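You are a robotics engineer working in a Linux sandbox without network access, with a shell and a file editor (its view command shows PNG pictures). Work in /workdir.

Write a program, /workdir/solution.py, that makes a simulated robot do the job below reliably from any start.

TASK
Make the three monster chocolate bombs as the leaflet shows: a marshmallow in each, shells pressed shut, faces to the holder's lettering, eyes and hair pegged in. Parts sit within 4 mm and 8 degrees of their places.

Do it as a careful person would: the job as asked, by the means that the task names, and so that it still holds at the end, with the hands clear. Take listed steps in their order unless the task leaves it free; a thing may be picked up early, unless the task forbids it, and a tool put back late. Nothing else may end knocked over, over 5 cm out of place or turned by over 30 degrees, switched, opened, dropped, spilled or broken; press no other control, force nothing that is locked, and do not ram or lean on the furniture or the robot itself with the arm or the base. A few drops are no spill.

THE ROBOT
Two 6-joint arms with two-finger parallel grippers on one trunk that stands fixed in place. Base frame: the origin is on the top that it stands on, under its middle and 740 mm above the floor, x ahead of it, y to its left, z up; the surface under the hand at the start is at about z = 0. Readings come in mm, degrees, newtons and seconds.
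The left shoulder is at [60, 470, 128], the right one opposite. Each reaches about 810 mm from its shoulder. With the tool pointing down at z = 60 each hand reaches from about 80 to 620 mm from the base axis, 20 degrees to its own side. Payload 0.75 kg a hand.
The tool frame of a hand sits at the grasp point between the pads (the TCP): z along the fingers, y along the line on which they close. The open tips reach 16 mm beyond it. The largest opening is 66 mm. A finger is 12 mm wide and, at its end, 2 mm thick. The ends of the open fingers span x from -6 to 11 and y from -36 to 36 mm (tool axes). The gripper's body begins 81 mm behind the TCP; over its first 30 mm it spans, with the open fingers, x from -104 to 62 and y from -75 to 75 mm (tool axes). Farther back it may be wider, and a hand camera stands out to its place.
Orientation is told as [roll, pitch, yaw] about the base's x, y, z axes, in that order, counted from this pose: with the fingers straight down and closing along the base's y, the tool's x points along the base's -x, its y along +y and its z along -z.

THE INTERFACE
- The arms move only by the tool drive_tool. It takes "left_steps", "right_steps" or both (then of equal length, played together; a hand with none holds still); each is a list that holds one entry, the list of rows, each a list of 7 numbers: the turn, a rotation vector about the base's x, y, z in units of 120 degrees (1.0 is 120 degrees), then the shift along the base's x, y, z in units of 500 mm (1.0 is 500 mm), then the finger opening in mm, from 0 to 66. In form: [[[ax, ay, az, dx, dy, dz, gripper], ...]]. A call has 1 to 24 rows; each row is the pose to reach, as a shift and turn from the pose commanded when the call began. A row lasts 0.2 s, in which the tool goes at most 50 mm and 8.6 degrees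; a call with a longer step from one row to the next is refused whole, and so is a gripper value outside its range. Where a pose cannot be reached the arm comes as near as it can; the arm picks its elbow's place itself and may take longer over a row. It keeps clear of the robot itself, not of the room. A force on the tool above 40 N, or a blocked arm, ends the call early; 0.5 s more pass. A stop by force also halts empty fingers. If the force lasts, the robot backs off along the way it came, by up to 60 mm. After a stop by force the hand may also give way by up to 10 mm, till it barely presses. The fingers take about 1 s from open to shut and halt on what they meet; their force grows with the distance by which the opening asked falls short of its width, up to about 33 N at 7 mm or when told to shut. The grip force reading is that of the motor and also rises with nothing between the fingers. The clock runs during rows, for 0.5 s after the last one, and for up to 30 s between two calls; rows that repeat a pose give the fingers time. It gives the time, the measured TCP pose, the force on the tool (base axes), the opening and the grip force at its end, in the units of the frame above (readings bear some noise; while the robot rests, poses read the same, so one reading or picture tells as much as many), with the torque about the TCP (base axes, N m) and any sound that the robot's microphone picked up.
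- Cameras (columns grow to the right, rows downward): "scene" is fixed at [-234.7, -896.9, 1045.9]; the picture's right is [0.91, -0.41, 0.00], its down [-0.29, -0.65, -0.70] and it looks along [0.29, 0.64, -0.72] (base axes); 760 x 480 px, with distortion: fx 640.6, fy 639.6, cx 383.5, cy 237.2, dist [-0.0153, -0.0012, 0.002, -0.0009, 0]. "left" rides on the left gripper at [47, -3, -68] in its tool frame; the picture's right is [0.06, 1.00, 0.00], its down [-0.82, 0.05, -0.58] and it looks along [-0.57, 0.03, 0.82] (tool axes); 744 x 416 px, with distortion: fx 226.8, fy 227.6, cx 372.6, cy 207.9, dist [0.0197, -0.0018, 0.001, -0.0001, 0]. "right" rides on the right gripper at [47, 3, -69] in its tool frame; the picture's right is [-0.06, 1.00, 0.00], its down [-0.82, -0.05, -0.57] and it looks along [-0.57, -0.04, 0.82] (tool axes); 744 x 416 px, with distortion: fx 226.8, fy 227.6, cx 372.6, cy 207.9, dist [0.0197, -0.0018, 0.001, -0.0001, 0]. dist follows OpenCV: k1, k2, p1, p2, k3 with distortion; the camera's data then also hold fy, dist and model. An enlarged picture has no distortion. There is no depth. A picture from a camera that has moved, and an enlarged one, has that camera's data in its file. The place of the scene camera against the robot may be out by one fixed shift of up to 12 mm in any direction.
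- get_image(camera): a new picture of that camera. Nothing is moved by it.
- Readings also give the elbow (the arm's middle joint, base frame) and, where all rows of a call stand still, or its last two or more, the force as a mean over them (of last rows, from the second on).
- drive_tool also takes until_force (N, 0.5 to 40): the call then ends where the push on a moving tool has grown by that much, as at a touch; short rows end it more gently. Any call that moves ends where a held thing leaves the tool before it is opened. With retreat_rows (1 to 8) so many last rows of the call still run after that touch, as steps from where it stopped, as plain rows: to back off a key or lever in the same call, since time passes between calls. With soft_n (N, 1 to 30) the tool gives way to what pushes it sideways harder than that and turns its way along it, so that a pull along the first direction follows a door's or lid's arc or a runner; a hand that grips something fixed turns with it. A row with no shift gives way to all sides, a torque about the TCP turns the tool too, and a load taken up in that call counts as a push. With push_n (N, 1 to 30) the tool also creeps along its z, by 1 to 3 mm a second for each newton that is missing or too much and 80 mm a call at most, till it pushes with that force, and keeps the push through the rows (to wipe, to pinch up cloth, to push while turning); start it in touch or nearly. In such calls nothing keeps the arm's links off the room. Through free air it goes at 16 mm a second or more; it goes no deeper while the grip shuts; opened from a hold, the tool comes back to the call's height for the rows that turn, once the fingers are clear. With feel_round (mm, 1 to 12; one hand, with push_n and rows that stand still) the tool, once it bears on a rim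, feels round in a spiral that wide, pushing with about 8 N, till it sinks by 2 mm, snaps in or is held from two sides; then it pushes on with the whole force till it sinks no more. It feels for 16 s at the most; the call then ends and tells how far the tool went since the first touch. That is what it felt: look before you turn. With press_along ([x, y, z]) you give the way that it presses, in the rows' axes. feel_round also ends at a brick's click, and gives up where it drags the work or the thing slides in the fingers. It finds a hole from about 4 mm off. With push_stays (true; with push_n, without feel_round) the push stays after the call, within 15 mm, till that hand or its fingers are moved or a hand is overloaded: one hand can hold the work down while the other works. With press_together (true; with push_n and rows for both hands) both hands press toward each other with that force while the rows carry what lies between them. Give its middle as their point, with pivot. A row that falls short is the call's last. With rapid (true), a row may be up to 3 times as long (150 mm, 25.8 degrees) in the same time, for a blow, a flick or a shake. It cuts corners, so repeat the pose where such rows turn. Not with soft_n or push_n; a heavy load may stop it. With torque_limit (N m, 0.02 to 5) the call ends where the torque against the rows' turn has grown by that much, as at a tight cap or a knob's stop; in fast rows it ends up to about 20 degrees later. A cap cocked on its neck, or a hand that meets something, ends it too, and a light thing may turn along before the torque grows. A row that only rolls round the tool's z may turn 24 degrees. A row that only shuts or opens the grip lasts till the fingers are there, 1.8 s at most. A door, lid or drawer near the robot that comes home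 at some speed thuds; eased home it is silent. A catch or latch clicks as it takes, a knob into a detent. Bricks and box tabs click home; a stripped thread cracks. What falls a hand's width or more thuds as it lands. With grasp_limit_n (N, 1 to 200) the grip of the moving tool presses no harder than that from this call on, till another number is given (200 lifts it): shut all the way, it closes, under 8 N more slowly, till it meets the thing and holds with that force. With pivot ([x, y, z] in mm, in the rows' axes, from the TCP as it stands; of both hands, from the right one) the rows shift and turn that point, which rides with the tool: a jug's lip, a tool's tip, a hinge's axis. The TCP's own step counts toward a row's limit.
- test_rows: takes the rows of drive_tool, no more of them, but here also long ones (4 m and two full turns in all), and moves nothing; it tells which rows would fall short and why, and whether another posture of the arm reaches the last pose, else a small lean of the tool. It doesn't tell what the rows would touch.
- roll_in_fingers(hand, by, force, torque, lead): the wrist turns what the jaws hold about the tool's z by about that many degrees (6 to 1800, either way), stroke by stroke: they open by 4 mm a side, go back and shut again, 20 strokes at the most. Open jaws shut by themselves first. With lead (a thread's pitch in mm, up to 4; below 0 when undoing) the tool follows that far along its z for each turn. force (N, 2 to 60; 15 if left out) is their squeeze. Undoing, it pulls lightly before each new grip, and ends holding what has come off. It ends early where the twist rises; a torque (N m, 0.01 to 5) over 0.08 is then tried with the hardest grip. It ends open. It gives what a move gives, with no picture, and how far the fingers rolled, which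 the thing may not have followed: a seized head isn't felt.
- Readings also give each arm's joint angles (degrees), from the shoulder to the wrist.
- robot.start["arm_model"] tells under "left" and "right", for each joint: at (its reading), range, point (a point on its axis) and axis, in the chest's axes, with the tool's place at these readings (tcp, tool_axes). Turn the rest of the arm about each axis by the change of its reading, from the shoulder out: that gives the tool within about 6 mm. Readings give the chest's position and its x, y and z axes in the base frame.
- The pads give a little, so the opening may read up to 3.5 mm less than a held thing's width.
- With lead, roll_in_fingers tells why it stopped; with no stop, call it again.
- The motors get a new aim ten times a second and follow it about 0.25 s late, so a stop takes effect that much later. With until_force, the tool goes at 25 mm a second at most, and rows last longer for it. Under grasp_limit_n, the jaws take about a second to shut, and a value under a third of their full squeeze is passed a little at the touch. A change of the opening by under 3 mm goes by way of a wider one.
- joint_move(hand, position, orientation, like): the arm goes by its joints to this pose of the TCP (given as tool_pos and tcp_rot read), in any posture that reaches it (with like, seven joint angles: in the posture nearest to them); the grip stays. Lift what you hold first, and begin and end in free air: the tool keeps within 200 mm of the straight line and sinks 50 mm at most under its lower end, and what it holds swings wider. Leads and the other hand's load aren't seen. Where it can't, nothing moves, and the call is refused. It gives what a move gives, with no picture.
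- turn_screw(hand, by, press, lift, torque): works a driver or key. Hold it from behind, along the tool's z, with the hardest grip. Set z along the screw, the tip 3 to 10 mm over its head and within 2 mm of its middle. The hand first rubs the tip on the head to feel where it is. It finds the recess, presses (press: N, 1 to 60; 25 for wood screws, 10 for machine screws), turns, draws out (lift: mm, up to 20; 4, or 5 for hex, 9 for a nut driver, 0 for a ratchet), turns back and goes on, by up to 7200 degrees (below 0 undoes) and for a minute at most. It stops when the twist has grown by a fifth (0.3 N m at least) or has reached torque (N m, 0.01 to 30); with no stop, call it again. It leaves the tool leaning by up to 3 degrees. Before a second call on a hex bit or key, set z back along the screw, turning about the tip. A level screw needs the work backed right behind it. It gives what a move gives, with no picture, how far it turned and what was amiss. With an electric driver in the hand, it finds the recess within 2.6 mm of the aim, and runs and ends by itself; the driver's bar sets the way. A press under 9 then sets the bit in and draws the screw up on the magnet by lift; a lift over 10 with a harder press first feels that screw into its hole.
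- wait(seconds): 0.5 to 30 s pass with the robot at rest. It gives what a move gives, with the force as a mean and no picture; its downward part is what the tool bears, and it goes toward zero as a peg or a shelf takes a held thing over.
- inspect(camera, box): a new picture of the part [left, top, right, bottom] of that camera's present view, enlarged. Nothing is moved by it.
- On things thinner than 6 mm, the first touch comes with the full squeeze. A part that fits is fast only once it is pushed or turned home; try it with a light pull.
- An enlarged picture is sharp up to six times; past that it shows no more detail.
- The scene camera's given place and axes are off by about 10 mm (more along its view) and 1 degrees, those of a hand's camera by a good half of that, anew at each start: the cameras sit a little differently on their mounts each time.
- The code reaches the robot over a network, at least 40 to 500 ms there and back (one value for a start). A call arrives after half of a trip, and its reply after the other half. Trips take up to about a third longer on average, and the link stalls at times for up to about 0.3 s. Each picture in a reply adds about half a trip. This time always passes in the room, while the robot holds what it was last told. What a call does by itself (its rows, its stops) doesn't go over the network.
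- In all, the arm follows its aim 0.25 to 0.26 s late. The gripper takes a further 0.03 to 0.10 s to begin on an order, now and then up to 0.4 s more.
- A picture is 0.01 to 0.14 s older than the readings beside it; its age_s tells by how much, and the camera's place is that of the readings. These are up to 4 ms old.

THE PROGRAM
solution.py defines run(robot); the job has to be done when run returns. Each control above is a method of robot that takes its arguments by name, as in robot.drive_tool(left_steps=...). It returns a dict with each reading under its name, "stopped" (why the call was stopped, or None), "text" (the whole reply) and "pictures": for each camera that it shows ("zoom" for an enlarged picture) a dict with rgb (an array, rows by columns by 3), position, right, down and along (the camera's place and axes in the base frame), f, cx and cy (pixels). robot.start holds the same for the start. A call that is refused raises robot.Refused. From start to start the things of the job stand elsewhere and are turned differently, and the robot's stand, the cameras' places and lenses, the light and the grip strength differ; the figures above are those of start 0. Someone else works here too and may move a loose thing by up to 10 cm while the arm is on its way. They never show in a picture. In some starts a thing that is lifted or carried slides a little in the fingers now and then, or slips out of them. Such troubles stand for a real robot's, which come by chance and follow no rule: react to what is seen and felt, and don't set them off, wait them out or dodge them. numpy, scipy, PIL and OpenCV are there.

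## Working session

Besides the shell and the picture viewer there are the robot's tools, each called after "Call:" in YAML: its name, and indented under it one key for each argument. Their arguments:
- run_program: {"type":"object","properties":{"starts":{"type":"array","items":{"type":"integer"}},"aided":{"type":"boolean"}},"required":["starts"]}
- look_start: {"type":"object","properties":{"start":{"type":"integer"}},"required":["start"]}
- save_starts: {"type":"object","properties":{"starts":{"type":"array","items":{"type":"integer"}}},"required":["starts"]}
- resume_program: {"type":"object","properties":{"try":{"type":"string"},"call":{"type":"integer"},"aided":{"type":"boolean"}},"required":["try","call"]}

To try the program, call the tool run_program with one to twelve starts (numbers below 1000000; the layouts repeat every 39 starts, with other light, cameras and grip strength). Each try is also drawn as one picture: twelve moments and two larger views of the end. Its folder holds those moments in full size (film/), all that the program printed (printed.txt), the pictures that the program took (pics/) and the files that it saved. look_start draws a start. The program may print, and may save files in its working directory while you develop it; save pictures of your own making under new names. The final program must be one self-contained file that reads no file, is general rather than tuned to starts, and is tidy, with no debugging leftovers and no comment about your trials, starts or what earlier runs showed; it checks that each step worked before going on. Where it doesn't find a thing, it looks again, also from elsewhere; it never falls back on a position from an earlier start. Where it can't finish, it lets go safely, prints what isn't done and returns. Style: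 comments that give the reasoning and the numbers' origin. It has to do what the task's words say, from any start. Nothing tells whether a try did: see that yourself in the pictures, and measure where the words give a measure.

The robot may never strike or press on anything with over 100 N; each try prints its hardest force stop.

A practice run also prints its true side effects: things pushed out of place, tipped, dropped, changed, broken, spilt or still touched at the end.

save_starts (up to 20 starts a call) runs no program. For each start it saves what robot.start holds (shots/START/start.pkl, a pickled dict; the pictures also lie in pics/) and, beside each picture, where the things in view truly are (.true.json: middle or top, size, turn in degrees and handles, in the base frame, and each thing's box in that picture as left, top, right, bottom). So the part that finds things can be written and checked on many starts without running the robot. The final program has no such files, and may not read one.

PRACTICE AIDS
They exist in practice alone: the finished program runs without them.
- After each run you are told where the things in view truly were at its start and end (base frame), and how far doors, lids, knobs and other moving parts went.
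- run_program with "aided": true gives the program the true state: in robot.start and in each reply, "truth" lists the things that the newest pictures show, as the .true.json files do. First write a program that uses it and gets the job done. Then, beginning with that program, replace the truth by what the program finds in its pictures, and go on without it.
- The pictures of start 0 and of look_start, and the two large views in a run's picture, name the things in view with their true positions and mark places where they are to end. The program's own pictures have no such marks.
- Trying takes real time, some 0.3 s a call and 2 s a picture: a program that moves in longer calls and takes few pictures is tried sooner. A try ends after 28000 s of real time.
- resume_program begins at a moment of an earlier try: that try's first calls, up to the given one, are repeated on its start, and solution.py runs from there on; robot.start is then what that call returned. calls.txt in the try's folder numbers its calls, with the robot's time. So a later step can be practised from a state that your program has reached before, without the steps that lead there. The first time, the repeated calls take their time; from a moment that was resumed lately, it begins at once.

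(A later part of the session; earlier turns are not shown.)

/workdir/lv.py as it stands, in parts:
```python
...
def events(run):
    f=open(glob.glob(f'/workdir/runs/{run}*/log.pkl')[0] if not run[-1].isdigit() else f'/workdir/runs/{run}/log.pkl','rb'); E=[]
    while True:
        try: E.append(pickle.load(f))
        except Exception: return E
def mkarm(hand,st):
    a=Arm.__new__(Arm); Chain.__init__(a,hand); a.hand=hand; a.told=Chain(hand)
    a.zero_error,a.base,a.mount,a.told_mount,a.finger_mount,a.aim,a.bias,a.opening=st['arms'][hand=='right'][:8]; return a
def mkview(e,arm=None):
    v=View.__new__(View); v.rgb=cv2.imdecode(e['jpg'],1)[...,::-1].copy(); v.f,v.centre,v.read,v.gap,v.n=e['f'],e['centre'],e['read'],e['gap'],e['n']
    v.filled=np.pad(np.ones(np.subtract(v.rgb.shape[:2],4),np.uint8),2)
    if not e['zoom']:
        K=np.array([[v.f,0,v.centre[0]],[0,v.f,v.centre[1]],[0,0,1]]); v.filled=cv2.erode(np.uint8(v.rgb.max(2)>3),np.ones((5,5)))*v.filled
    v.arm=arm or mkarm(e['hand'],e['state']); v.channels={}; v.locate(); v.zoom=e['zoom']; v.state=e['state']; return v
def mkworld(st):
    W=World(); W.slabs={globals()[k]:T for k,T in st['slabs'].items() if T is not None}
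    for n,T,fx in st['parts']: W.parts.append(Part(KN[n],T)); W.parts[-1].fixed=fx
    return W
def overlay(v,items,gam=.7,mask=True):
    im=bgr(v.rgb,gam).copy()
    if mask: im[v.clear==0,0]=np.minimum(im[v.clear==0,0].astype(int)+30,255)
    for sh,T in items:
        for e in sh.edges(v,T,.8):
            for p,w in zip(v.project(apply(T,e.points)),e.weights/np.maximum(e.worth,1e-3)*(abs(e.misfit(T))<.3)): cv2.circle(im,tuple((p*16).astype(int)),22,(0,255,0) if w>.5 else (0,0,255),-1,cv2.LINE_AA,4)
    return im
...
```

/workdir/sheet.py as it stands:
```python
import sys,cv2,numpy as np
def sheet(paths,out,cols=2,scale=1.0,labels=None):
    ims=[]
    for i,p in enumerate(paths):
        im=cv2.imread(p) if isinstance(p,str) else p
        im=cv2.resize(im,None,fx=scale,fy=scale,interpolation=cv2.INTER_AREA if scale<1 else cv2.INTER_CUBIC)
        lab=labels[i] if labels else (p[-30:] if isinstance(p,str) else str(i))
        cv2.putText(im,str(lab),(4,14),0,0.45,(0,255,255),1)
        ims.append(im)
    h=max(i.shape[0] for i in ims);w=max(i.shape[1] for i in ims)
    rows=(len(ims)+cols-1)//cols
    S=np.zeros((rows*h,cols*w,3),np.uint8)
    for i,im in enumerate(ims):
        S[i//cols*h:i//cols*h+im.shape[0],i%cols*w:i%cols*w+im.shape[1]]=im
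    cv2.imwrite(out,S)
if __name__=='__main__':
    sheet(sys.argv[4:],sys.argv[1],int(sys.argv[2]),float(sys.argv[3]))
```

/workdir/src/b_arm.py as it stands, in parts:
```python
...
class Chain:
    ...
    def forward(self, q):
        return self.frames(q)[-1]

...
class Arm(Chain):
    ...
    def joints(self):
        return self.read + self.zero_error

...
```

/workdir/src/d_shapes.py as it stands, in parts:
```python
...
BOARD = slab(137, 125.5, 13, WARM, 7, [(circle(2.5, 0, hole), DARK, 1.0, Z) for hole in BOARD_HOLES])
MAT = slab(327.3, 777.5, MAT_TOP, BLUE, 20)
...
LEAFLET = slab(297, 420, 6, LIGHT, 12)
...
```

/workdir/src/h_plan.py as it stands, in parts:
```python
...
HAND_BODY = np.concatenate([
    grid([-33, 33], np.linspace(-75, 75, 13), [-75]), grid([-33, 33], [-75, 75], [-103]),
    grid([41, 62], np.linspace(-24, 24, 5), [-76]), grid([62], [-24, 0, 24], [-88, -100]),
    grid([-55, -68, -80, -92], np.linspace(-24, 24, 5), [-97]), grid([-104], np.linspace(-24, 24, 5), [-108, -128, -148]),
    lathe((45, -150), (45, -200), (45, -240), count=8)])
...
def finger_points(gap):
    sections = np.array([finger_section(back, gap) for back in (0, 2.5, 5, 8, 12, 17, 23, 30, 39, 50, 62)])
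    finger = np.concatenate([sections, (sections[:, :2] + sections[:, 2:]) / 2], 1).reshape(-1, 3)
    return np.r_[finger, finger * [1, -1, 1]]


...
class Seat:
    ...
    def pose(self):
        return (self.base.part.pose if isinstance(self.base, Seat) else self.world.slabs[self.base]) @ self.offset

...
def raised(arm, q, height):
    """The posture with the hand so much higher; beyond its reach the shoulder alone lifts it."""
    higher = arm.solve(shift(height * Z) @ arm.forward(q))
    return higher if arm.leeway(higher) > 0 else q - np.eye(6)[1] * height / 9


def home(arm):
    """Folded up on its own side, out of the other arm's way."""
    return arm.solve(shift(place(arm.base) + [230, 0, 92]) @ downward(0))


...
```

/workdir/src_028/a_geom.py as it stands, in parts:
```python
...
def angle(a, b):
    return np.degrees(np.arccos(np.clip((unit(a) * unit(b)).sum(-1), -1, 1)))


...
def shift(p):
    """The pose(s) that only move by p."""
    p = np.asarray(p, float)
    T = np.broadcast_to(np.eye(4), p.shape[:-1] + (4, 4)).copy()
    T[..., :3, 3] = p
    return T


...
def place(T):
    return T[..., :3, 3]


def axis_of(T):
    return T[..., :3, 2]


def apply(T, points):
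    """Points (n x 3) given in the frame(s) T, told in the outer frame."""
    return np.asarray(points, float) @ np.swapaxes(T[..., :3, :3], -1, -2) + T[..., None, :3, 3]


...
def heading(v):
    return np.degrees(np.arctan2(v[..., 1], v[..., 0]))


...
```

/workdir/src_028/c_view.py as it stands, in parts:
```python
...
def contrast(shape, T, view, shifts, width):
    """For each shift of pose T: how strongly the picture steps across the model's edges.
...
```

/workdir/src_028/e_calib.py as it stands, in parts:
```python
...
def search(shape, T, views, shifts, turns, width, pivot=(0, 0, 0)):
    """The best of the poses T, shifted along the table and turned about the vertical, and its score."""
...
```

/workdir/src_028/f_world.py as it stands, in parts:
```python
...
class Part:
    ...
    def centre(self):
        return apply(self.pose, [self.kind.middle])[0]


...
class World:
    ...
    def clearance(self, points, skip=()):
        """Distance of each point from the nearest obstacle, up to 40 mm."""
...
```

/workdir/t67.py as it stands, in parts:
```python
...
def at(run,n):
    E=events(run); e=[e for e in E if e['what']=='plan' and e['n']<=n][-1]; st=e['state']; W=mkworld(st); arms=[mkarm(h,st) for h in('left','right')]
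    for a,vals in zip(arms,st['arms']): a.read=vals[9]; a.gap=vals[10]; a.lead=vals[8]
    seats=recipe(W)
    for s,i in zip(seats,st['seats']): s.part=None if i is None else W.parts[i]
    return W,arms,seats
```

```bash
cd /workdir && cat src/j_job.py | head -270
```

```text
# ---------------------------------------------------------------- the job

# The shells snap shut at 5 to 10 N; the press is repeated harder if that is not heard.
PRESSES = (12, 17, 22)
# The fingertips go this much deeper round a face than the planning, which keeps them clear of the ground.
SINK = 2.3
# Where a peg is tried next if it meets no hole, along and across the camera's line of sight.
PECKS = np.array([[0, 0], [0, 0], [1.7, 0], [-1.7, 0], [0, 1.5], [0, -1.5]])


def recipe(world):
    """The seats of all parts, in the leaflet's order of steps."""
    # A shell's x is where the mouth goes: toward the lettering, on the holder's -y side.
    bowls = [Seat(world, BOWLS[colour], HOLDER, shift(case + 2.3 * Z) @ turn(Z, -90), 4) for colour, case in zip(COLOURS, CASES)]
    fillings = [Seat(world, MARSHMALLOWS, bowl, shift(9 * Z)) for bowl in bowls]
    faces = [Seat(world, FACES[colour], bowl, shift(BOWL_HEIGHT * Z), LIP, TOUCH) for colour, bowl in zip(COLOURS, bowls)]
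    pegs = [Seat(world, kind, face, shift(socket - PEG_LENGTH * Z), PEG_LENGTH, TOUCH)
            for kind, sockets in ((EYES, SOCKETS[:2]), (TUFTS, SOCKETS[2:])) for face in faces for socket in sockets]
    return bowls + fillings + faces + pegs


class Job(Scout):
    """Fills the seats one by one.

    A step that fails raises Trouble and leaves notes for recover(): leads are places where a
    lost part may be, and doubted is a base that did not look as expected.
    """

    def __init__(self, robot):
        super().__init__(robot)
        self.seats, self.leads = recipe(self.world), []
        self.carrier = self.taken_at = self.doubted = self.vouched = None
        self.upset = False

    def loose(self, kind):
        return [part for part in self.world.parts if part.kind.stands_for is kind and all(part is not seat.part for seat in self.seats)]

    def seats_on(self, base):
        return [seat for seat in self.seats if seat.base is base]

    def lose(self, part, why, foot=None):
        """Forget a part that is not where it should be, and note where to look for it."""
        point = part.centre
        point[2] = SPOT_HEIGHT + (self.world.floor(point[None])[0] if foot is None else foot)
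        self.leads.append(Spot(part.kind.family, point, 1))
        self.world.parts.remove(part)
        self.held = None
        return Trouble(f'the {part.kind.name} {why}')

    def vacate(self, seat, why):
        """Count a seated part as lost, and all that was built on it."""
        for above in self.seats_on(seat):
            if above.part:
                self.vacate(above, why)
        part, seat.part = seat.part, None
        return self.lose(part, why, seat.pose[2, 3] + (4 if part.kind.pegged else part.kind.foot))

    # ------------------------------------------------------------ checking

    def match(self, base, view, lean=1.5):
        """Refit a slab, or the shell in a seat with the parts on it masked. False if it is not there."""
        if not isinstance(base, Seat):
            slabs = self.world.slabs
            T, agreement = fit(base, slabs[base], [view], (3, 2, 1.5, 1), np.array([2, 2, 0.3, 0.01, 0.01, 0.2]))
            if agreement > 0.5:
                slabs[base] = shift([*T[:2, 3], slabs[base][2, 3]]) @ turn(Z, heading(T[:3, 0]))
            return agreement > 0.5
        shell, clear = base.part, view.clear.copy()
        filled = [seat for seat in self.seats_on(base) if seat.part]
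        for seat in filled:
            view.hide(apply(seat.part.pose, seat.kind.shape.points), 1)
        upright = tipped_to(shift((base.pose[2, 3] - shell.pose[2, 3]) * Z) @ shell.pose, Z)
        T, agreement = refit(shell.kind, upright, view, [2, 2, 1], [lean, lean, 4] if shell.kind.faced else [0.5, 0.5, 0.01])
        view.clear = clear
        if sound(shell.kind, agreement):
            for seat in filled:
                seat.part.pose = T @ inverse(shell.pose) @ seat.part.pose
            shell.pose = T
        return sound(shell.kind, agreement)

    def recheck(self, seat):
        """Look with free hands at a seated shell, and see which pegs a face really has."""
        shell, views = seat.part, []
        top = apply(shell.pose, [(shell.kind.top + 12) * Z])[0]
        for _ in range(3):
            views.append(self.look_from(top, 12, views, apply(shell.pose, shell.kind.bounds * [1.1, 1.1, 1.5]), 160))
            if self.match(seat, views[-1], 4):
                break
        else:
            return False
        for socket in self.seats_on(seat) * shell.kind.faced:
            filled = upright_in(socket, views[-1])
            if socket.part and not filled:
                print('Trouble:', self.vacate(socket, 'is not straight in its socket'))
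            elif filled and not socket.part:
                self.world.parts = [part for part in self.world.parts if norm(place(part.pose) - place(socket.pose)) > 7]
                self.world.parts.append(Part(socket.kind, socket.pose))
                socket.take(self.world.parts[-1])
        return True

    def find_holder(self):
        """Someone may have moved the holder, and with it all that it carries."""
        move = self.find_slab(HOLDER)
        for seat in self.seats:
            if seat.part:
                seat.part.pose = move @ seat.part.pose

    def settle_doubt(self, base):
        """Find out what has become of a slab or a seated shell."""
        if base is BOARD:
            self.find_slab(BOARD)
        elif base is HOLDER:
            self.find_holder()
        elif not self.recheck(base):
            self.find_holder()
            if not self.recheck(base):
                raise self.vacate(base, 'has left its place')
        self.vouched = base

    # ------------------------------------------------------------ picking

    def plan(self, goal):
        """The first leg toward filling a seat.

        Like parts are shared out among the like seats so that few need a detour, which counts as 12.
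        """
        parts = self.loose(goal.kind)
        # Whatever lies in the seat must be moved first: to sit better, or out of the way.
        for part in [part for kind in KINDS for part in self.loose(kind) if goal.blocked_by(part)][:1]:
            parts = [part]
            if part.kind.stands_for is not goal.kind:
                goal = resting_places(self.world, self.arms, part, part.kind.steady)[0]
        seats = [goal] + [seat for seat in self.seats if seat.kind is goal.kind and seat is not goal and not seat.part and self.ready(seat)]
        legs = [[first_leg(self.world, self.arms, part, seat, False) for part in parts] for seat in seats[:len(parts)]]
        costs = np.minimum([[leg.cost for leg in row] for row in legs], 12)
        # Easy parts go first, which makes room round the others.
        costs[0] *= 1.1
        leg = legs[0][linear_sum_assignment(costs)[1][0]]
        for part in sorted(parts, key=lambda part: part is not leg.part):
            if leg.cost > (8 if part is leg.part else 99):
                leg = first_leg(self.world, self.arms, part, goal, True)
        if not np.isfinite(leg.cost):
            raise self.lose(parts[0], 'cannot be taken as it seems to lie')
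        return leg

    def grasp(self, arm, part, tool):
        """Come down on a part and close the fingers. False if they do not hold its width."""
        # A face is held by its form only below its rim, so the fingers go nearly to the ground.
        room = self.world.clearance(apply(tool, finger_points(arm.opening)), [part]).min()
        tool = shift(-min(SINK * part.kind.faced, room + 2) * Z) @ tool
        arm.descend(tool, 1.3)
        if arm.above(tool) < -2.5:
            # A joint has broken free of its friction and let the hand sink too deep.
            arm.descend(tool, 1.3)
        if arm.above(tool) < 5:
            arm.grip(0, grasp_limit_n=part.kind.force)
        part.hold = inverse(arm.pose) @ part.pose
        part.hold[1, 3] -= apply(part.hold, [part.kind.middle])[0, 1]
        if self.holding(arm, part):
            return True
        arm.grip(opening_for(part.kind))
        return False

    @staticmethod
    def holding(arm, part):
        """The pads give, so the gap reads up to 3.5 mm less than the width."""
        return -5.5 < arm.gap - part.kind.width < 2

    def pick(self, leg):
        """Take a part as planned, having looked once more where it is."""
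        part, arm, kind = leg.part, leg.arm, leg.part.kind
        foot = apply(part.pose, kind.shape.points)[:, 2].min()
        self.travel(arm, arm.reach(shift(HOVER * Z) @ part.pose @ leg.grasp), opening_for(kind), part)
        if not follow(part, self.look(arm, apply(part.pose, kind.bounds * 1.35))):
            raise self.lose(part, 'is no longer where it was', foot)
        if not self.grasp(arm, part, part.pose @ leg.grasp):
            raise self.lose(part, 'was not between the fingers as it should be', foot)
        self.held, self.carrier, self.taken_at, arm.snapped = part, arm, arm.pose, False
        self.rise(arm)

    def put_back(self):
        """Return the held part to where it came from, to be looked at anew; unless it has fallen."""
        part, arm = self.held, self.carrier
        arm.grip(0)
        if not self.holding(arm, part):
            part.pose = arm.pose @ part.hold
            self.lose(part, 'has slipped')
            return
        self.rise(arm, 15)
        self.travel(arm, arm.reach(shift(HOVER * Z) @ self.taken_at), part=part)
        arm.descend(self.taken_at, 2)
        arm.grip(opening_for(part.kind))
        self.lose(part, 'was put back', apply(part.pose, part.kind.shape.points)[:, 2].min())

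    # ------------------------------------------------------------ placing

    def cheapest(self, arm, tools, opening, part, degrees=100):
        """The least awkward of these tool poses; turning the hand by so many degrees costs 1."""
        turns = norm(rotation_between(arm.pose, tools))
        costs = working_costs(self.world, arm, tools, opening, part) + turns / degrees
        if not np.isfinite(costs.min()):
            self.world.mishaps.append(tools[turns.argmin()])
            raise Trouble(f'the hand finds no room for its work on the {part.kind.name}')
        return tools[costs.argmin()]

    def tool_for(self, arm, seat, degrees):
        """A tool pose that puts the held part on its seat; a round part may take any spin."""
        part, spins = self.held, np.zeros(1)
        if not part.kind.faced:
            spins = level_spins(seat.pose, 7.5) + 90 - heading(part.hold[1, :3])
        target = seat.pose @ turn(Z, spins)
        if part.kind is MARSHMALLOWS:
            target = np.r_[target, target @ shift(2 * part.kind.middle) @ turn(turn(Z, heading(part.hold[1, :3]))[:3, 0], 180)]
        # At the end of its reach the hand may have to leave the part a little aslant; it settles when let go.
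        for slants in ([0], [-4, 4], [-9, 9] if seat.base is MAT else [-6, 6]):
            holds = shift(place(part.hold)) @ turn(Y, slants) @ shift(-place(part.hold)) @ part.hold
            with suppress(Trouble):
                return self.cheapest(arm, np.concatenate(target @ inverse(holds)[:, None]), opening_for(part.kind, True), part, degrees)
        raise Trouble(f'the hand finds no way to put the {part.kind.name} down')

    def stand_off(self, arm, tool, seat):
        """A posture above a tool pose, drawn back till the camera sees the seat clear of the held part."""
        part = self.held
        tools = shift((HOVER + seat.entry - 6) * Z - np.arange(0, 61, 4)[:, None] * unit(tool[:3, 0] * [1, 1, 0])) @ tool
        points = np.r_[HAND_BODY, finger_points(arm.gap), apply(part.hold, part.kind.bounds)]
        able = (arm.leeway(arm.solve(tools)) > 0) & (self.world.clearance(apply(tools, points), [part]).min(1) > 5)
        held, placed = (apply(T @ part.hold, [part.kind.middle])[..., 0, :] - place(arm.mount) for T in (np.eye(4), inverse(tools) @ tool))
        apart = heading(placed[:, [2, 0]]) - heading(held[[2, 0]])
        return arm.reach(tools[np.argmin(abs(apart - (11.5 + 0.26 * part.kind.width)) + 99 * ~able + 0.01 * np.arange(len(tools)))])

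    def surroundings(self, seat):
        """Points that a picture should hold to show a seat and what it belongs to."""
        if isinstance(seat.base, Seat):
            return apply(seat.base.part.pose, seat.base.kind.bounds * 1.1)
        return apply(seat.pose, ring(20 if seat.base is MAT else 65, 0, 12))

    def line_up(self, arm, seat):
        """Bring the held part near a seat, look how it is held and where the seat is; returns the tool's goal."""
        part = self.held
        for _ in range(2):
            tool = self.tool_for(arm, seat, 100)
            self.travel(arm, self.stand_off(arm, tool, seat), part=part)
            view = self.look(arm, np.r_[apply(arm.pose @ part.hold, part.kind.bounds * 1.2), self.surroundings(seat)])
            if not self.holding(arm, part) or not check_hold(part, view):
                raise Trouble(f'the {part.kind.name} is not in the fingers as it was')
            view.hide(apply(view.tool @ part.hold, part.kind.shape.points), 1)
            if seat.base is not MAT and not self.match(seat.base, view) and seat.base is not self.vouched:
                self.doubted = seat.base
                self.world.mishaps.append(tool)
                raise Trouble(f'the place for the {part.kind.name} is not as it was')
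            tool = self.tool_for(arm, seat, 8)
            # What the camera has measured holds only for nearly the same posture.
            if norm(rotation_between(arm.pose, tool)) < 12:
                break
        return tool

    def lifts_bomb(self, arm, seat):
        """Raise a peg by less than a paper case is deep, and see whether the bomb comes with it."""
        face, before = seat.base.part, arm.tip
        self.rise(arm, 11)
        view = self.look(arm, self.surroundings(seat))
        view.hide(apply(view.tool @ self.held.hold, seat.kind.shape.points), 1)
        T, _ = max((refit(face.kind, shift(share * (arm.tip - before)) @ face.pose, view, [2, 2, 1], [3, 3, 4]) for share in (0, 1)),
                   key=lambda result: result[1])
        return T[2, 3] > face.pose[2, 3] + 3.5

    def lead_in(self, arm, seat):
        """Lower the held part into its seat. If it lands on the rim, lift it, look and try again."""
```

```bash
cd /workdir && cat src/j_job.py | tail -n +271; cat sm.sh nt.sh lv.py t67.py mk.sh
```

```text
        part = self.held
        for tries, peck in enumerate(PECKS[:None if seat.kind.pegged else 3]):
            tool = self.line_up(arm, seat)
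            tool = shift(unit(tool[:3, :2].T * [1, 1, 0]).T @ peck) @ tool
            if seat.force:
                arm.descend(shift((seat.entry + 2) * Z) @ tool, 0.7)
                arm.bear_down(tool, seat.force)
            else:
                arm.descend(tool, 1.0)
            # Heights are good to 2 mm, seldom worse; a peg on the rim stands 8 mm too high.
            height, stalled = arm.above(tool), arm.pose
            if arm.snapped or height < (2.5 if seat.kind.pegged and not tries else 4.2 + SINK * seat.kind.faced):
                return
            if seat.kind.pegged and isinstance(seat.base, Seat) and self.lifts_bomb(arm, seat):
                arm.bear_down(stalled, seat.force)
                return
            if part.kind.slim and height > 4.2:
                # A touch at another height than the rim's shows an error in depth, which the picture could not.
                sight = unit(place(arm.mount) - apply(part.hold, [part.kind.middle])[0])
                steep = tool[2, :3] @ sight
                part.hold = shift(np.clip(seat.entry - height, -10, 3) * steep / (steep**2 + 0.25) * sight) @ part.hold
            self.rise(arm, HOVER - arm.above(stalled))
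        self.world.mishaps.append(tool)
        self.doubted = None if seat.base is MAT else seat.base
        raise Trouble(f'the {seat.kind.name} does not go in')

    def put(self, arm, seat):
        """Set the held part on a seat, let go, and look whether it has stayed there."""
        part, kind = self.held, self.held.kind
        self.lead_in(arm, seat)
        # Any spring left in the joints would push the part aside as the fingers open.
        arm.ease()
        arm.grip(opening_for(kind, True))
        self.held, part.pose = None, seat.pose
        self.rise(arm)
        part.shut = arm.snapped and kind.faced
        view = self.look(arm, np.r_[apply(part.pose, kind.bounds * 1.35), self.surroundings(seat)])
        if kind.pegged and isinstance(seat.base, Seat):
            if not covered(seat, view):
                self.doubted = seat.base
                raise self.lose(part, 'did not stay in its socket', seat.pose[2, 3] + 4)
        elif not follow(part, view) and not part.shut:
            raise self.lose(part, 'did not stay as it was put', apply(part.pose, kind.shape.points)[:, 2].min())
        if kind is MARSHMALLOWS and isinstance(seat.base, Seat):
            view.hide(apply(part.pose, kind.shape.points), 1)
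            self.match(seat.base, view)

    def tip_over(self, arm, seat):
        """Let an overturned shell go where it can fall upright; it then has to be found anew."""
        part = self.held
        tool = self.tool_for(arm, seat, 100)
        self.travel(arm, arm.reach(shift(HOVER * Z) @ tool), part=part)
        arm.descend(tool, 3)
        arm.grip(OPEN)
        self.rise(arm)
        # It rolls on by about its radius, the way that its axis swings.
        part.pose = shift(place(seat.pose) - SHELL * axis_of(seat.pose) * [1, 1, 0])
        self.lose(part, 'was let go')

    def working_arm(self, tools, opening, part):
        """The arm and the tool pose, out of these, that suit best."""
        costs = [working_costs(self.world, arm, tools, opening, part).min() + self.parked(arm) for arm in self.arms]
        arm = self.arms[np.argmin(costs)]
        return arm, self.cheapest(arm, tools, opening, part)

    def press_shut(self, face, seat):
        """Press on a face's crown with the closed fingertips till the shells are heard to snap."""
        for force in PRESSES:
            if face.shut:
                break
            turns = downward(*grid(np.arange(0, 360, 15), np.arange(-30, 31, 10)).T)
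            arm, tool = self.working_arm(shift(place(face.pose) + (SHELL + 0.5) * Z) @ turns @ shift(-TIP), 2, face)
            self.travel(arm, arm.reach(shift(HOVER * Z) @ tool), 2)
            before = place(face.pose)
            if not follow(face, self.look(arm, apply(face.pose, face.kind.bounds * 1.2))):
                self.world.mishaps.append(tool)
                continue
            tool, arm.snapped = shift(place(face.pose) - before) @ tool, False
            arm.descend(shift(3 * Z) @ tool, 1.0)
            arm.bear_down(tool, force)
            self.rise(arm)
            # Shells that sit flush after the hardest press have snapped unheard.
            face.shut = arm.snapped or (force == PRESSES[-1] and place(face.pose)[2] < place(seat.pose)[2] + 1.5)
        return face.shut

    def straighten(self, seat):
        """Turn a finished bomb in its case till it faces the lettering; the pegs tend to turn it."""
        face = seat.part
        for _ in range(5):
            if not self.recheck(seat):
                self.settle_doubt(seat)
            target = seat.base.pose @ seat.offset
            off, turns = (place(face.pose) - place(target)) * [1, 1, 0], rotation_between(target, face.pose)
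            # A case centres its bomb to 2.2 mm, which is better than the two arms agree; only a gross offset tells.
            off = off * (norm(off) > 6)
            if abs(turns[2]) < 3 and norm(turns[:2]) < 5.5 and not off.any():
                return True
            arm, tool = self.working_arm(face.pose @ grasps(face.kind, np.arange(0, 360, 15)), OPEN, face)
            grasp = inverse(face.pose) @ tool
            self.travel(arm, arm.reach(shift(HOVER * Z) @ tool), OPEN)
            self.match(seat, self.look(arm, apply(face.pose, face.kind.bounds * 1.3)), 4)
            if self.grasp(arm, face, face.pose @ grasp):
                # It is barely lifted, so that it cannot fall.
                spot = place(face.pose) - off + Z
                arm.drive([arm.reach(shift(spot - place(target)) @ target @ inverse(face.hold))], pace=0.15, push=0)
                move = arm.pose @ face.hold @ inverse(face.pose)
                arm.grip(OPEN)
                for part in [face] + [socket.part for socket in self.seats_on(seat) if socket.part]:
                    part.pose = move @ part.pose
            self.rise(arm)
        return False

    # ------------------------------------------------------------ the course of the work

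    def recover(self):
        """After any trouble: free the hand, take it clear, and look for whatever is in doubt."""
        if self.held:
            self.put_back()
        for arm in self.arms:
            if self.upset and not self.parked(arm):
                self.rise(arm)
        self.upset = False
        if self.doubted:
            base, self.doubted = self.doubted, None
            self.settle_doubt(base)
        while self.leads:
            lead = self.leads.pop()
            if self.lacking(lead.family):
                self.examine(lead)
            if self.lacking(lead.family):
                self.take_stock(self.views_round(lead.point), lead.point)

    def advance(self, goal):
        """One step toward filling a seat: accept a part that sits there, look for one, or move one."""
        if goal.part or not self.ready(goal):
            return
        parts = self.loose(goal.kind)
        there = next((part for part in parts if part.shut or goal.holds(part)), None)
        if there and (not goal.kind.faced or self.press_shut(there, goal)):
            goal.take(there)
            self.vouched = None
        elif parts:
            leg = self.plan(goal)
            tool = leg.part.pose @ leg.grasp
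            try:
                self.pick(leg)
                (self.tip_over if leg.part.kind.rights_at else self.put)(leg.arm, leg.seat)
            except Trouble:
                self.world.mishaps.append(tool)
                raise
        else:
            # One of the loose parts may have been taken for something else, so start afresh.
            for kind in KINDS:
                if kind.family == goal.kind.family and self.rounds:
                    self.world.parts = [part for part in self.world.parts if part not in self.loose(kind)]
            self.search_all()

    def ready(self, seat):
        """Whether the earlier steps on this seat's bomb are done."""
        if not isinstance(seat.base, Seat):
            return True
        return bool(seat.base.part) and (not seat.kind.faced or bool(self.seats_on(seat.base)[0].part))

    def attempt(self, step, *arguments):
        """Do a step with free hands and fresh knowledge; report any trouble and leave it to the next.

        A ValueError comes from a fit that has nothing to go on.
        """
        try:
            self.recover()
            return step(*arguments)
        except (Trouble, ValueError) as trouble:
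            print('Trouble:', trouble)
            self.upset = True

    def build(self):
        """Fill all seats in order, then true up the bombs. Returns what is left undone."""
        faces, crooked = [seat for seat in self.seats if seat.kind.faced], []
        for _ in range(3):
            for seat in self.seats:
                for _ in range(12):
                    if not seat.part and self.ready(seat) and (self.rounds < 5 or self.leads or self.loose(seat.kind)):
                        self.attempt(self.advance, seat)
            self.attempt(self.find_holder)
            crooked = [seat for seat in faces if seat.part and not self.attempt(self.straighten, seat)]
            if all(seat.part for seat in self.seats) and not crooked:
                break
        return ([f'one {seat.kind.name} is not in place' for seat in self.seats if not seat.part]
                + [f'the {seat.kind.name} is not seen to sit straight' for seat in crooked])

    def leave(self):
        """Let go of anything still held, low down, and fold both arms away."""
        with suppress(Trouble):
            if self.held:
                self.put_back()
        with suppress(Trouble):
            if self.held:
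                self.carrier.descend(shift((self.taken_at[2, 3] - self.carrier.pose[2, 3]) * Z) @ self.carrier.pose, 9)
                self.carrier.grip(OPEN)
        for arm in self.arms:
            with suppress(Trouble):
                self.park(arm)

    def work(self):
        """Do the whole job. Returns what is left undone."""
        while self.rounds < 3:
            views = self.attempt(self.calibrate)
            if views:
                self.attempt(self.take_stock, views)
                self.sought = KINDS + OVERTURNED
                return self.build()
            self.rounds += 1
        return ['the holder was not found, so nothing is built']


def run(robot):
    job = Job(robot)
    undone = job.work()
    job.leave()
    print('Not done: ' + '; '.join(undone) if undone else 'All three bombs are made.')
#!/bin/bash
# sm.sh NNN : troubles of all runs with that number
for d in /workdir/runs/$1_*; do r=$(basename $d); echo "== $r"; W=${W:-150} /workdir/nt.sh $r 0 9999 "TROUBLE|STOPPED|CRASH|VERDICT|END|RESULT| via |DO (search|find)|out of reach$2"; done
#!/bin/bash
# nt.sh RUN FROM TO [grep -E pattern]
awk -v a=$2 -v b=$3 '{n=substr($1,2)+0} /^\[/ && n>=a && n<=b' /workdir/runs/$1/notes.txt | grep -E "${4:-.}" | sed -E 's/^\[([0-9]+) [0-9]+s\]/\1/; s/  */ /g; s/\[ /[/g; s/ \]/]/g; s/pegged ca/eye/g; s/hair tuft/tuft/g; s/large mar|marshmallow/mm/g; s/ (bo(t(t(om?)?)?)?)( shell)?/B/g; s/ (fa(c(e( s(h(ell)?)?)?)?)?)/F/g; s/, upside down,/^/g; s/green/g/g; s/orange/o/g; s/purple/p/g; s/check_//; s/\.0([] ;])/\1/g; s/\.([] ])/\1/g' | cut -c1-${W:-200}
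# log viewer: python3 lv.py RUN n1 n2 ...   (overlays of the fits made on the views numbered so)
from dl import *
globals().update(core())
KN={k.name:k for k in KINDS+OVERTURNED}
def events(run):
    f=open(glob.glob(f'/workdir/runs/{run}*/log.pkl')[0] if not run[-1].isdigit() else f'/workdir/runs/{run}/log.pkl','rb'); E=[]
    while True:
        try: E.append(pickle.load(f))
        except Exception: return E
def mkarm(hand,st):
    a=Arm.__new__(Arm); Chain.__init__(a,hand); a.hand=hand; a.told=Chain(hand)
    a.zero_error,a.base,a.mount,a.told_mount,a.finger_mount,a.aim,a.bias,a.opening=st['arms'][hand=='right'][:8]; return a
def mkview(e,arm=None):
    v=View.__new__(View); v.rgb=cv2.imdecode(e['jpg'],1)[...,::-1].copy(); v.f,v.centre,v.read,v.gap,v.n=e['f'],e['centre'],e['read'],e['gap'],e['n']
    v.filled=np.pad(np.ones(np.subtract(v.rgb.shape[:2],4),np.uint8),2)
    if not e['zoom']:
        K=np.array([[v.f,0,v.centre[0]],[0,v.f,v.centre[1]],[0,0,1]]); v.filled=cv2.erode(np.uint8(v.rgb.max(2)>3),np.ones((5,5)))*v.filled
    v.arm=arm or mkarm(e['hand'],e['state']); v.channels={}; v.locate(); v.zoom=e['zoom']; v.state=e['state']; return v
def mkworld(st):
    W=World(); W.slabs={globals()[k]:T for k,T in st['slabs'].items() if T is not None}
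    for n,T,fx in st['parts']: W.parts.append(Part(KN[n],T)); W.parts[-1].fixed=fx
    return W
def overlay(v,items,gam=.7,mask=True):
    im=bgr(v.rgb,gam).copy()
    if mask: im[v.clear==0,0]=np.minimum(im[v.clear==0,0].astype(int)+30,255)
    for sh,T in items:
        for e in sh.edges(v,T,.8):
            for p,w in zip(v.project(apply(T,e.points)),e.weights/np.maximum(e.worth,1e-3)*(abs(e.misfit(T))<.3)): cv2.circle(im,tuple((p*16).astype(int)),22,(0,255,0) if w>.5 else (0,0,255),-1,cv2.LINE_AA,4)
    return im
def show(run,ns,out='v/s1.png',cols=3,scale=.7):
    E=events(run); ims=[]; lab=[]
    for e in E:
        if e['what']=='view' and e['n'] in ns:
            it=[(KN[x['kind']].shape if x['kind'] in KN else globals()[x['kind']],x['pose']) for x in E if x.get('view')==e['n']]+[(KN[x['result'][0][1]].shape,x['result'][0][2]) for x in E if x['what']=='identify' and x['views'][-1]==e['n'] and x['result']]
            ims.append(overlay(mkview(e),it)); lab.append(e['n'])
    sheet(ims,out,cols,scale,lab)
if __name__=='__main__': show(sys.argv[1],list(map(int,sys.argv[2:])))
from lv import *
def at(run,n):
    E=events(run); e=[e for e in E if e['what']=='plan' and e['n']<=n][-1]; st=e['state']; W=mkworld(st); arms=[mkarm(h,st) for h in('left','right')]
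    for a,vals in zip(arms,st['arms']): a.read=vals[9]; a.gap=vals[10]; a.lead=vals[8]
    seats=recipe(W)
    for s,i in zip(seats,st['seats']): s.part=None if i is None else W.parts[i]
    return W,arms,seats
#!/bin/bash
cd /workdir; cat src/[a-z]_*.py $([ "$1" = final ] || echo src/dev_log.py) $2 > solution.py; python3 -c "import ast;ast.parse(open('solution.py').read())"; wc -l solution.py
```

```bash
cd /workdir && W=190 ./nt.sh 031_start27 165 200 | head -50; echo ......; W=190 ./nt.sh 031_start27 335 360 | head -40
```

```text
166 id white [22 185 9] 1 mm/0:0.00 mm/90:0.00 eye/0:0.00
169 id white [22 185 9] 2 mm/0:0.00 mm/90:0.00 eye/0:0.00
169 spots o[298 -198]0.69 o[315 -265]0.65 o[230 -196]0.60 o[264 -242]0.59 o[225 -274]0.45 o[272 -292]0.35 o[341 -222]0.33 dark[579 -98]0.54 dark[578 -168]0.51 dark[574 -539]0.48 dark[439 -37
171 id white [186 45 21] 1 eye/117:0.20 eye/58:0.14 eye/84:0.10
173 id white [186 45 21] 2 eye/117:0.14 mm/80:0.14 eye/80:0.11
173 spots o[298 -198]0.69 o[315 -265]0.65 o[230 -196]0.60 o[264 -242]0.59 o[225 -274]0.45 o[272 -292]0.35 o[341 -222]0.33 dark[579 -98]0.54 dark[578 -168]0.51 dark[574 -539]0.48 dark[439 -37
177 id white [115 -262 9] 1 eye/122:0.19 mm/85:0.18 eye/91:0.15
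179 id white [115 -262 9] 2 mm/86:0.17 eye/112:0.13 eye/57:0.12
179 spots o[298 -198]0.69 o[315 -265]0.65 o[230 -196]0.60 o[264 -242]0.59 o[225 -274]0.45 o[272 -292]0.35 o[341 -222]0.33 dark[579 -98]0.54 dark[578 -168]0.51 dark[574 -539]0.48 dark[439 -37
183 id white [21 73 9] 1 mm/88:0.18 eye/126:0.15 eye/97:0.14
185 id white [21 73 9] 2 eye/128:0.09 eye/75:0.07 eye/46:0.07
185 PLAN gB [390 56 23] tilt 0 cost 0 left lean 0 to goal [287.3 98 26.3] tilt 0.0@0 yaw -180 0.2s
185 TROUBLE there is no free way for the left hand
186 PLAN gB [390 56 23] tilt 0 cost 0 left lean 0 to goal [287.3 98 26.3] tilt 0.0@0 yaw -180 0.2s
186 TROUBLE there is no free way for the left hand
187 PLAN gB [390 56 23] tilt 0 cost 0 left lean 0 to goal [287.3 98 26.3] tilt 0.0@0 yaw -180 0.2s
187 TROUBLE there is no free way for the left hand
188 PLAN gB [390 56 23] tilt 0 cost 0 left lean 0 to goal [287.3 98 26.3] tilt 0.0@0 yaw -180 0.2s
188 TROUBLE there is no free way for the left hand
189 PLAN gB [390 56 23] tilt 0 cost 0 left lean 0 to goal [287.3 98 26.3] tilt 0.0@0 yaw -180 0.2s
189 TROUBLE there is no free way for the left hand
190 PLAN gB [390 56 23] tilt 0 cost 0 left lean 0 to goal [287.3 98 26.3] tilt 0.0@0 yaw -180 0.2s
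190 TROUBLE there is no free way for the left hand
191 PLAN gB [390 56 23] tilt 0 cost 0 left lean 0 to goal [287.3 98 26.3] tilt 0.0@0 yaw -180 0.2s
191 TROUBLE there is no free way for the left hand
192 PLAN gB [390 56 23] tilt 0 cost 0 left lean 0 to goal [287.3 98 26.3] tilt 0.0@0 yaw -180 0.2s
192 TROUBLE there is no free way for the left hand
193 PLAN gB [390 56 23] tilt 0 cost 0 left lean 0 to goal [287.3 98 26.3] tilt 0.0@0 yaw -180 0.2s
193 TROUBLE there is no free way for the left hand
194 PLAN gB [390 56 23] tilt 0 cost 0 left lean 0 to goal [287.3 98 26.3] tilt 0.0@0 yaw -180 0.2s
197 follow gB 0.97 ok moved [-0.3 -0.1 0.6 -1.4 0 -0] [389.3 56.3 12.5] tilt 0.9@91 yaw 60
200 descend 3 miss [-0.5 0.5 0.3] rot 1 F [2 -4 0]
......
335 bear 6 miss [-0.9 2.1 -2.3] gap 53.7 0>0.9/2 0>2.8/5 3>2.4/7 0>-0.1/5 
339 truth gB[289 94 38] t0 y125; mm[290 93 45] t0 y85;
339 follow gF 0.74 ok moved [-0.9 -0.1 0.6 0.5 0.5 0.5] [285.5 99.8 50.4] tilt 0.7@-42 yaw -179
341 truth gB[289 94 38] t0 y125; mm[290 93 45] t0 y85;
341 follow gF 0.78 ok moved [0.2 0.4 0.4 -0 -0.4 -0] [285.8 100.2 50.8] tilt 0.4@-73 yaw -179
344 descend 3 miss [-0.1 -0.7 -0.1] rot 0.5 F [0 1 2]
347 TEXT ['heard: snap']
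347 bear 12 miss [0.4 0.3 1.9] gap 2.1 0>-0.1/2 0>-0.2/1 3>-1.6/3 SNAP
348 TROUBLE the oF cannot be taken as it seems to lie
348 CRASH elf.recover()
348 VERDICT off (198.0, 'eye') tilt 0 yaws [-5, 14, 14] unseen 0 troubles 10
348 END 1107s real, 79s cpu
```

```bash
cd /workdir && cat t68.py; cat t71.py; cat dl.py | head -40; cat ed.py
```

```text
from t67 import *
W,arms,seats=at('029_start20',310)
part=[p for p in W.parts if p.kind.name=='purple face shell'][0]; arm=arms[0]; print(arm.base[:3,3],part.pose[:3,3])
G=grasps(part.kind,level_spins(part.pose)); tools=part.pose@G
lean=angle(axis_of(tools),-Z); ok=(lean<56)&(abs(tools[:,2,1])<.45)
for k in np.flatnonzero(ok):
    T=tools[k]; q=arm.solve(T); q2=arm.solve(shift(32*Z)@T)
    b=min(W.clearance(apply(T,HAND_BODY)+u*Z,[part]).min() for u in(0,20,40)); f=min(W.clearance(apply(T,finger_points(65))+u*Z,[part]).min() for u in(0,7))
    if min(arm.leeway(q),arm.leeway(q2))>0 and f>-7 and b>4: print(k//len(LEANS),LEANS[k%len(LEANS)],'lean %.0f roll %.0f'%(lean[k],np.degrees(np.arcsin(T[2,1]))),'yaw %.0f'%heading(-T[:3,0]),q.round(),'lee %.0f %.0f'%(arm.leeway(q),arm.leeway(q2)),'body %.0f fing %.1f'%(b,f),'low %.1f'%apply(T,finger_points(65))[:,2].min(),'r %.0f'%norm(apply(T,finger_points(65))[:,:2]-[60,470]).min())
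from t67 import *
E=events('029_start19'); e=[e for e in E if e['what']=='plan' and e['n']==364][0]
import t67
t67.events=lambda run:[e]
W,arms,seats=at('029_start19',364)
part=[p for p in W.parts if p.kind.name=='purple face shell'][0]; arm=arms[0]; print(arm.joints.round(),place(arm.pose).round(),place(W.slabs[LEAFLET]))
tools=part.pose@grasps(part.kind,level_spins(part.pose)); c=working_costs(W,arm,tools,65,part)
for k in np.flatnonzero(c<5):
    T=tools[k]; q=arm.reach(shift(HOVER*Z)@T)
    try: way_to(W,arm,q,66,np.zeros((0,3)),part)
    except Trouble as ex:
        pts=np.r_[HAND_BODY,finger_points(66)]
        print(k,round(c[k],1),'lean %.0f'%angle(axis_of(T),-Z),q.round(),[W.clearance(apply(arm.forward(raised(arm,q,h)),pts),[part]).min().round() for h in (0,20,40,60,80,120)],apply(arm.forward(q),pts)[:,2].min())
print(W.clearance(apply(arm.pose,pts),[part]).min(), apply(arm.pose,pts)[:,2].min())
# dev helpers: load logs
import pickle,cv2,numpy as np,glob,runpy,sys,types
from sheet import sheet
np.set_printoptions(precision=2,suppress=True,linewidth=220)
def core(*names):
    m=types.ModuleType('core'); sys.modules['core']=m
    for f in sorted(glob.glob('/workdir/src/[a-z]_*.py')):
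        if not names or f.split('/')[-1][0] in names: exec(compile(open(f).read(),f,'exec'),m.__dict__)
    return {k:v for k,v in m.__dict__.items() if not k.startswith('__')}
def load(run):
    L=[];f=open(f'/workdir/runs/{run}/log.pkl','rb');last=None
    while True:
        try: e=pickle.load(f)
        except EOFError: break
        for p in e['r']['pictures'].values(): p['rgb']=cv2.imdecode(p['rgb'],1)
        if 'left_tool_pos' in e['r']: last=e['r']
        e['last']=last; e.setdefault('tag',None); e['pic']=next(iter(e['r']['pictures'].values()),None); L.append(e)
    return L
def bgr(p,gam=.7): return (255*(p[...,::-1]/255.)**gam).astype(np.uint8)
def full(p): return p if '.' in p else f'/workdir/src/{p}.py'
def sub(path, old, new, count=1):
    path=full(path); s=open(path).read(); assert old in s, (path, old[:60]); open(path,'w').write(s.replace(old,new,count))
def between(path,a,b,new):
    path=full(path); s=open(path).read(); i=s.index(a); j=s.index(b,i) if b else len(s); open(path,'w').write(s[:i]+new+s[j:])
```

```bash
cd /workdir && W=250 ./nt.sh 031_start27 0 166 "calibrated|->|spots|mount" | head -40; cat > t72.py <<'E'
from t67 import *
W,arms,seats=at('031_start27',185)
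arm=arms[0]; print(arm.joints.round(),place(arm.pose).round(),place(W.slabs[LEAFLET]), arms[1].joints.round(), home(arms[1]).round())
pts=np.r_[HAND_BODY,finger_points(66)]
print(W.clearance(apply(arm.pose,pts)).min(), apply(arm.pose,pts)[:,2].min())
for q in [raised(arm,arm.joints,h) for h in (0,20,40,70)]+[home(arm)]:
    P=apply(arm.forward(q),pts); c=W.clearance(P); print(q.round(),c.min().round(1),P[c.argmin()].round())
W,arms,seats=at('031_start27',348)
for p in W.parts: print(p.kind.name,p.centre.round(),round(angle(axis_of(p.pose),Z)),round(heading(p.pose[:3,0])))
print({k.size[0]:(place(T).round(),heading(T[:3,0]).round()) for k,T in W.slabs.items()})
E
python3 t72.py
```

```text
7 mount left 0.81 [0.64 5.59 -3.51]
13 mount left 0.86 [0.62 5.46 -3.55]
32 mount right 0.95 [7.93 5.01 -3.88]
38 mount right 0.84 [7.93 5.05 -3.79]
79 calibrated [array([0.8 , 0.18, -0.44, -4.45, 2.36, -0.4]), array([-0.95, 0.17, 0.1 , 4.45, -0.33, -0.07])] [287.9 13 24] tilt 0.0@0 yaw -90 [297.9 13 12] tilt 0.0@0 yaw 0 [110.4 76.8 25] tilt 0.0@0 yaw -3 [557.6 46.9 135.9] tilt 61.0@-180 yaw 0
79 spots g[449 321]0.95 g[403 57]0.47 g[496 330]0.28 p[250 404]0.95 p[147 185]0.47 p[123 228]0.22 o[164 93]0.89 o[327 287]0.81 o[298 -198]0.67 o[315 -265]0.64 o[230 -196]0.58 o[264 -242]0.58 o[225 -274]0.44 o[272 -292]0.34 o[341 -222]0.32 dark[378 -2
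81 -> oF [162.8 94.1 29.3] tilt 0.3@103 yaw -121
83 -> mm [178.5 -40.2 21.5] tilt 0.1@-114 yaw 3
85 -> pB [145.9 185.4 23.3] tilt 0.2@-109 yaw 3
94 -> eye [153.9 -101.3 20.7] tilt 0.3@152 yaw 0
96 -> eye [215.8 -113.8 20.7] tilt 0.3@163 yaw -11
98 -> tuft [376.6 -26.4 23.4] tilt 0.2@111 yaw 0
102 -> tuft [431.2 -178.5 24.3] tilt 0.1@52 yaw -0
108 -> mm [433 -354.6 22.4] tilt 0.0@20 yaw 13
114 -> eye [341.4 -442.8 8.3] tilt 90.1@121 yaw 23
116 -> mm [293.9 -340.5 21.9] tilt 0.2@119 yaw -1
118 -> tuft [147.6 -220.4 23.4] tilt 0.2@94 yaw 4
122 -> eye [123.5 -153.7 8.4] tilt 0.3@134 yaw 3
126 -> gB [389.6 56.3 23.4] tilt 0.5@-91 yaw 60
128 -> oB [323.7 286.3 24.1] tilt 0.1@170 yaw -160
132 -> pF [249.6 403 28.3] tilt 1.9@-160 yaw 49
134 -> gF [447.6 322.7 28.7] tilt 0.6@-70 yaw -174
134 spots o[298 -198]0.69 o[315 -265]0.65 o[230 -196]0.60 o[264 -242]0.59 o[225 -274]0.45 o[272 -292]0.35 o[341 -222]0.33 dark[579 -98]0.54 dark[578 -168]0.51 dark[574 -539]0.48 dark[439 -372]0.47 dark[289 404]0.47 dark[509 261]0.46 dark[185 67]0.46 
139 spots o[298 -198]0.69 o[315 -265]0.65 o[230 -196]0.60 o[264 -242]0.59 o[225 -274]0.45 o[272 -292]0.35 o[341 -222]0.33 dark[579 -98]0.54 dark[578 -168]0.51 dark[574 -539]0.48 dark[439 -372]0.47 dark[289 404]0.47 dark[509 261]0.46 dark[185 67]0.46 
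148 spots o[298 -198]0.69 o[315 -265]0.65 o[230 -196]0.60 o[264 -242]0.59 o[225 -274]0.45 o[272 -292]0.35 o[341 -222]0.33 dark[579 -98]0.54 dark[578 -168]0.51 dark[574 -539]0.48 dark[439 -372]0.47 dark[289 404]0.47 dark[509 261]0.46 dark[185 67]0.46 
157 spots o[298 -198]0.69 o[315 -265]0.65 o[230 -196]0.60 o[264 -242]0.59 o[225 -274]0.45 o[272 -292]0.35 o[341 -222]0.33 dark[579 -98]0.54 dark[578 -168]0.51 dark[574 -539]0.48 dark[439 -372]0.47 dark[289 404]0.47 dark[509 261]0.46 dark[185 67]0.46 
159 -> eye [136.7 4.4 21.8] tilt 123.7@147 yaw -36
163 spots o[298 -198]0.69 o[315 -265]0.65 o[230 -196]0.60 o[264 -242]0.59 o[225 -274]0.45 o[272 -292]0.35 o[341 -222]0.33 dark[579 -98]0.54 dark[578 -168]0.51 dark[574 -539]0.48 dark[439 -372]0.47 dark[289 404]0.47 dark[509 261]0.46 dark[185 67]0.46 
[121.   9. 111. -27.  63. 104.] [-57. 118.  78.] [557.58  46.92 135.88] [  0. -24. 116.  -0.  89.  -0.] [ -0. -24. 116.   0.  89.  -0.]
38.29805404481063 60.04800214286611
[121.   9. 111. -27.  63. 104.] 38.3 [-24.  70. 219.]
[121.   7. 110. -26.  66. 102.] 38.3 [-24.  70. 239.]
[121.   5. 107. -26.  70. 100.] 38.3 [-24.  70. 259.]
[121.   3. 104. -25.  75.  98.] 38.3 [-24.  70. 289.]
[ -0. -24. 116.   0.  89.  -0.] 40.0 [323. 395. 294.]
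orange face shell [163.  94.  29.] 0 -121
marshmallow [287.  99.  46.] 0 -180
purple bottom shell [288. -73.  38.] 0 -180
eye [ 154. -101.   21.] 0 0
eye [ 216. -114.   21.] 0 -11
hair tuft [377. -26.  23.] 0 0
hair tuft [ 431. -179.   24.] 0 0
marshmallow [288.  15.  45.] 0 -180
eye [ 341. -443.    8.] 90 23
marshmallow [288. -72.  45.] 0 -180
hair tuft [ 148. -220.   23.] 0 4
eye [ 123. -154.    8.] 0 3
green bottom shell [286. 100.  38.] 0 -180
orange bottom shell [288.  14.  38.] 0 -180
purple face shell [250. 403.  28.] 2 49
green face shell [286. 100.  63.] 0 -179
eye [137.   4.  22.] 124 -36
{np.float64(259.5): (array([288.,  14.,  24.]), np.float64(-90.0)), np.float64(327.3): (array([298.,  13.,  12.]), np.float64(0.0)), np.float64(137.0): (array([110.,  77.,  25.]), np.float64(-3.0)), np.int64(297): (array([558.,  47., 136.]), np.float64(0.0))}
```

View /workdir/runs/031_start27/film.png

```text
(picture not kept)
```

```bash
cd /workdir && cat > t73.py <<'E'
from lv import *
import time
def calib_views(run):
    E=events(run); n=int([l for l in open(f'runs/{run}/notes.txt') if 'calibrated' in l][0].split()[0][1:])
    st=[e for e in E if e['what']=='view' and e['n']>n][0]['state']
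    arms={h:mkarm(h,st) for h in('left','right')}
    V=[mkview(e,arms[e['hand']]) for e in E if e['what']=='view' and e['n']<=n and not e['zoom']]
    return V,mkworld(st),E
if __name__=='__main__':
    V,W,E=calib_views('031_start27'); print(len(V))
    few=V[::2]
    for sh in ([np.arange(-120,121,10),np.arange(-340,341,10)],[np.arange(-120,121,10),np.arange(-340,-100,10)]):
        T,s=search(BOARD,W.slabs[MAT]@shift(13*Z),few,sh,np.arange(-90,90,10),8); print(place(T),heading(T[:3,0]),s,[contrast(BOARD,T,v,np.zeros((1,3)),8)[:,0].round() for v in few])
    sheet([overlay(v,[(BOARD,T)]) for v in V[8:20]],'v/s1.png',3,.55)
E
python3 t73.py
```

```text
28
[ 267.95 -237.04   25.  ] 0.476723761985554 0.2088108606488831 [array([ 77., 238.]), array([19., 78.]), array([0., 0.]), array([0., 0.]), array([0., 0.]), array([48., 95.]), array([ 97., 234.]), array([0., 0.]), array([0., 0.]), array([21., 29.]), array([0., 0.]), array([ 42., 154.]), array([3., 3.]), array([ 25., 129.])]
[ 267.95 -237.04   25.  ] 0.476723761985554 0.2610498041611907 [array([ 77., 238.]), array([19., 78.]), array([0., 0.]), array([0., 0.]), array([0., 0.]), array([48., 95.]), array([ 97., 234.]), array([0., 0.]), array([0., 0.]), array([21., 29.]), array([0., 0.]), array([ 42., 154.]), array([3., 3.]), array([ 25., 129.])]
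```

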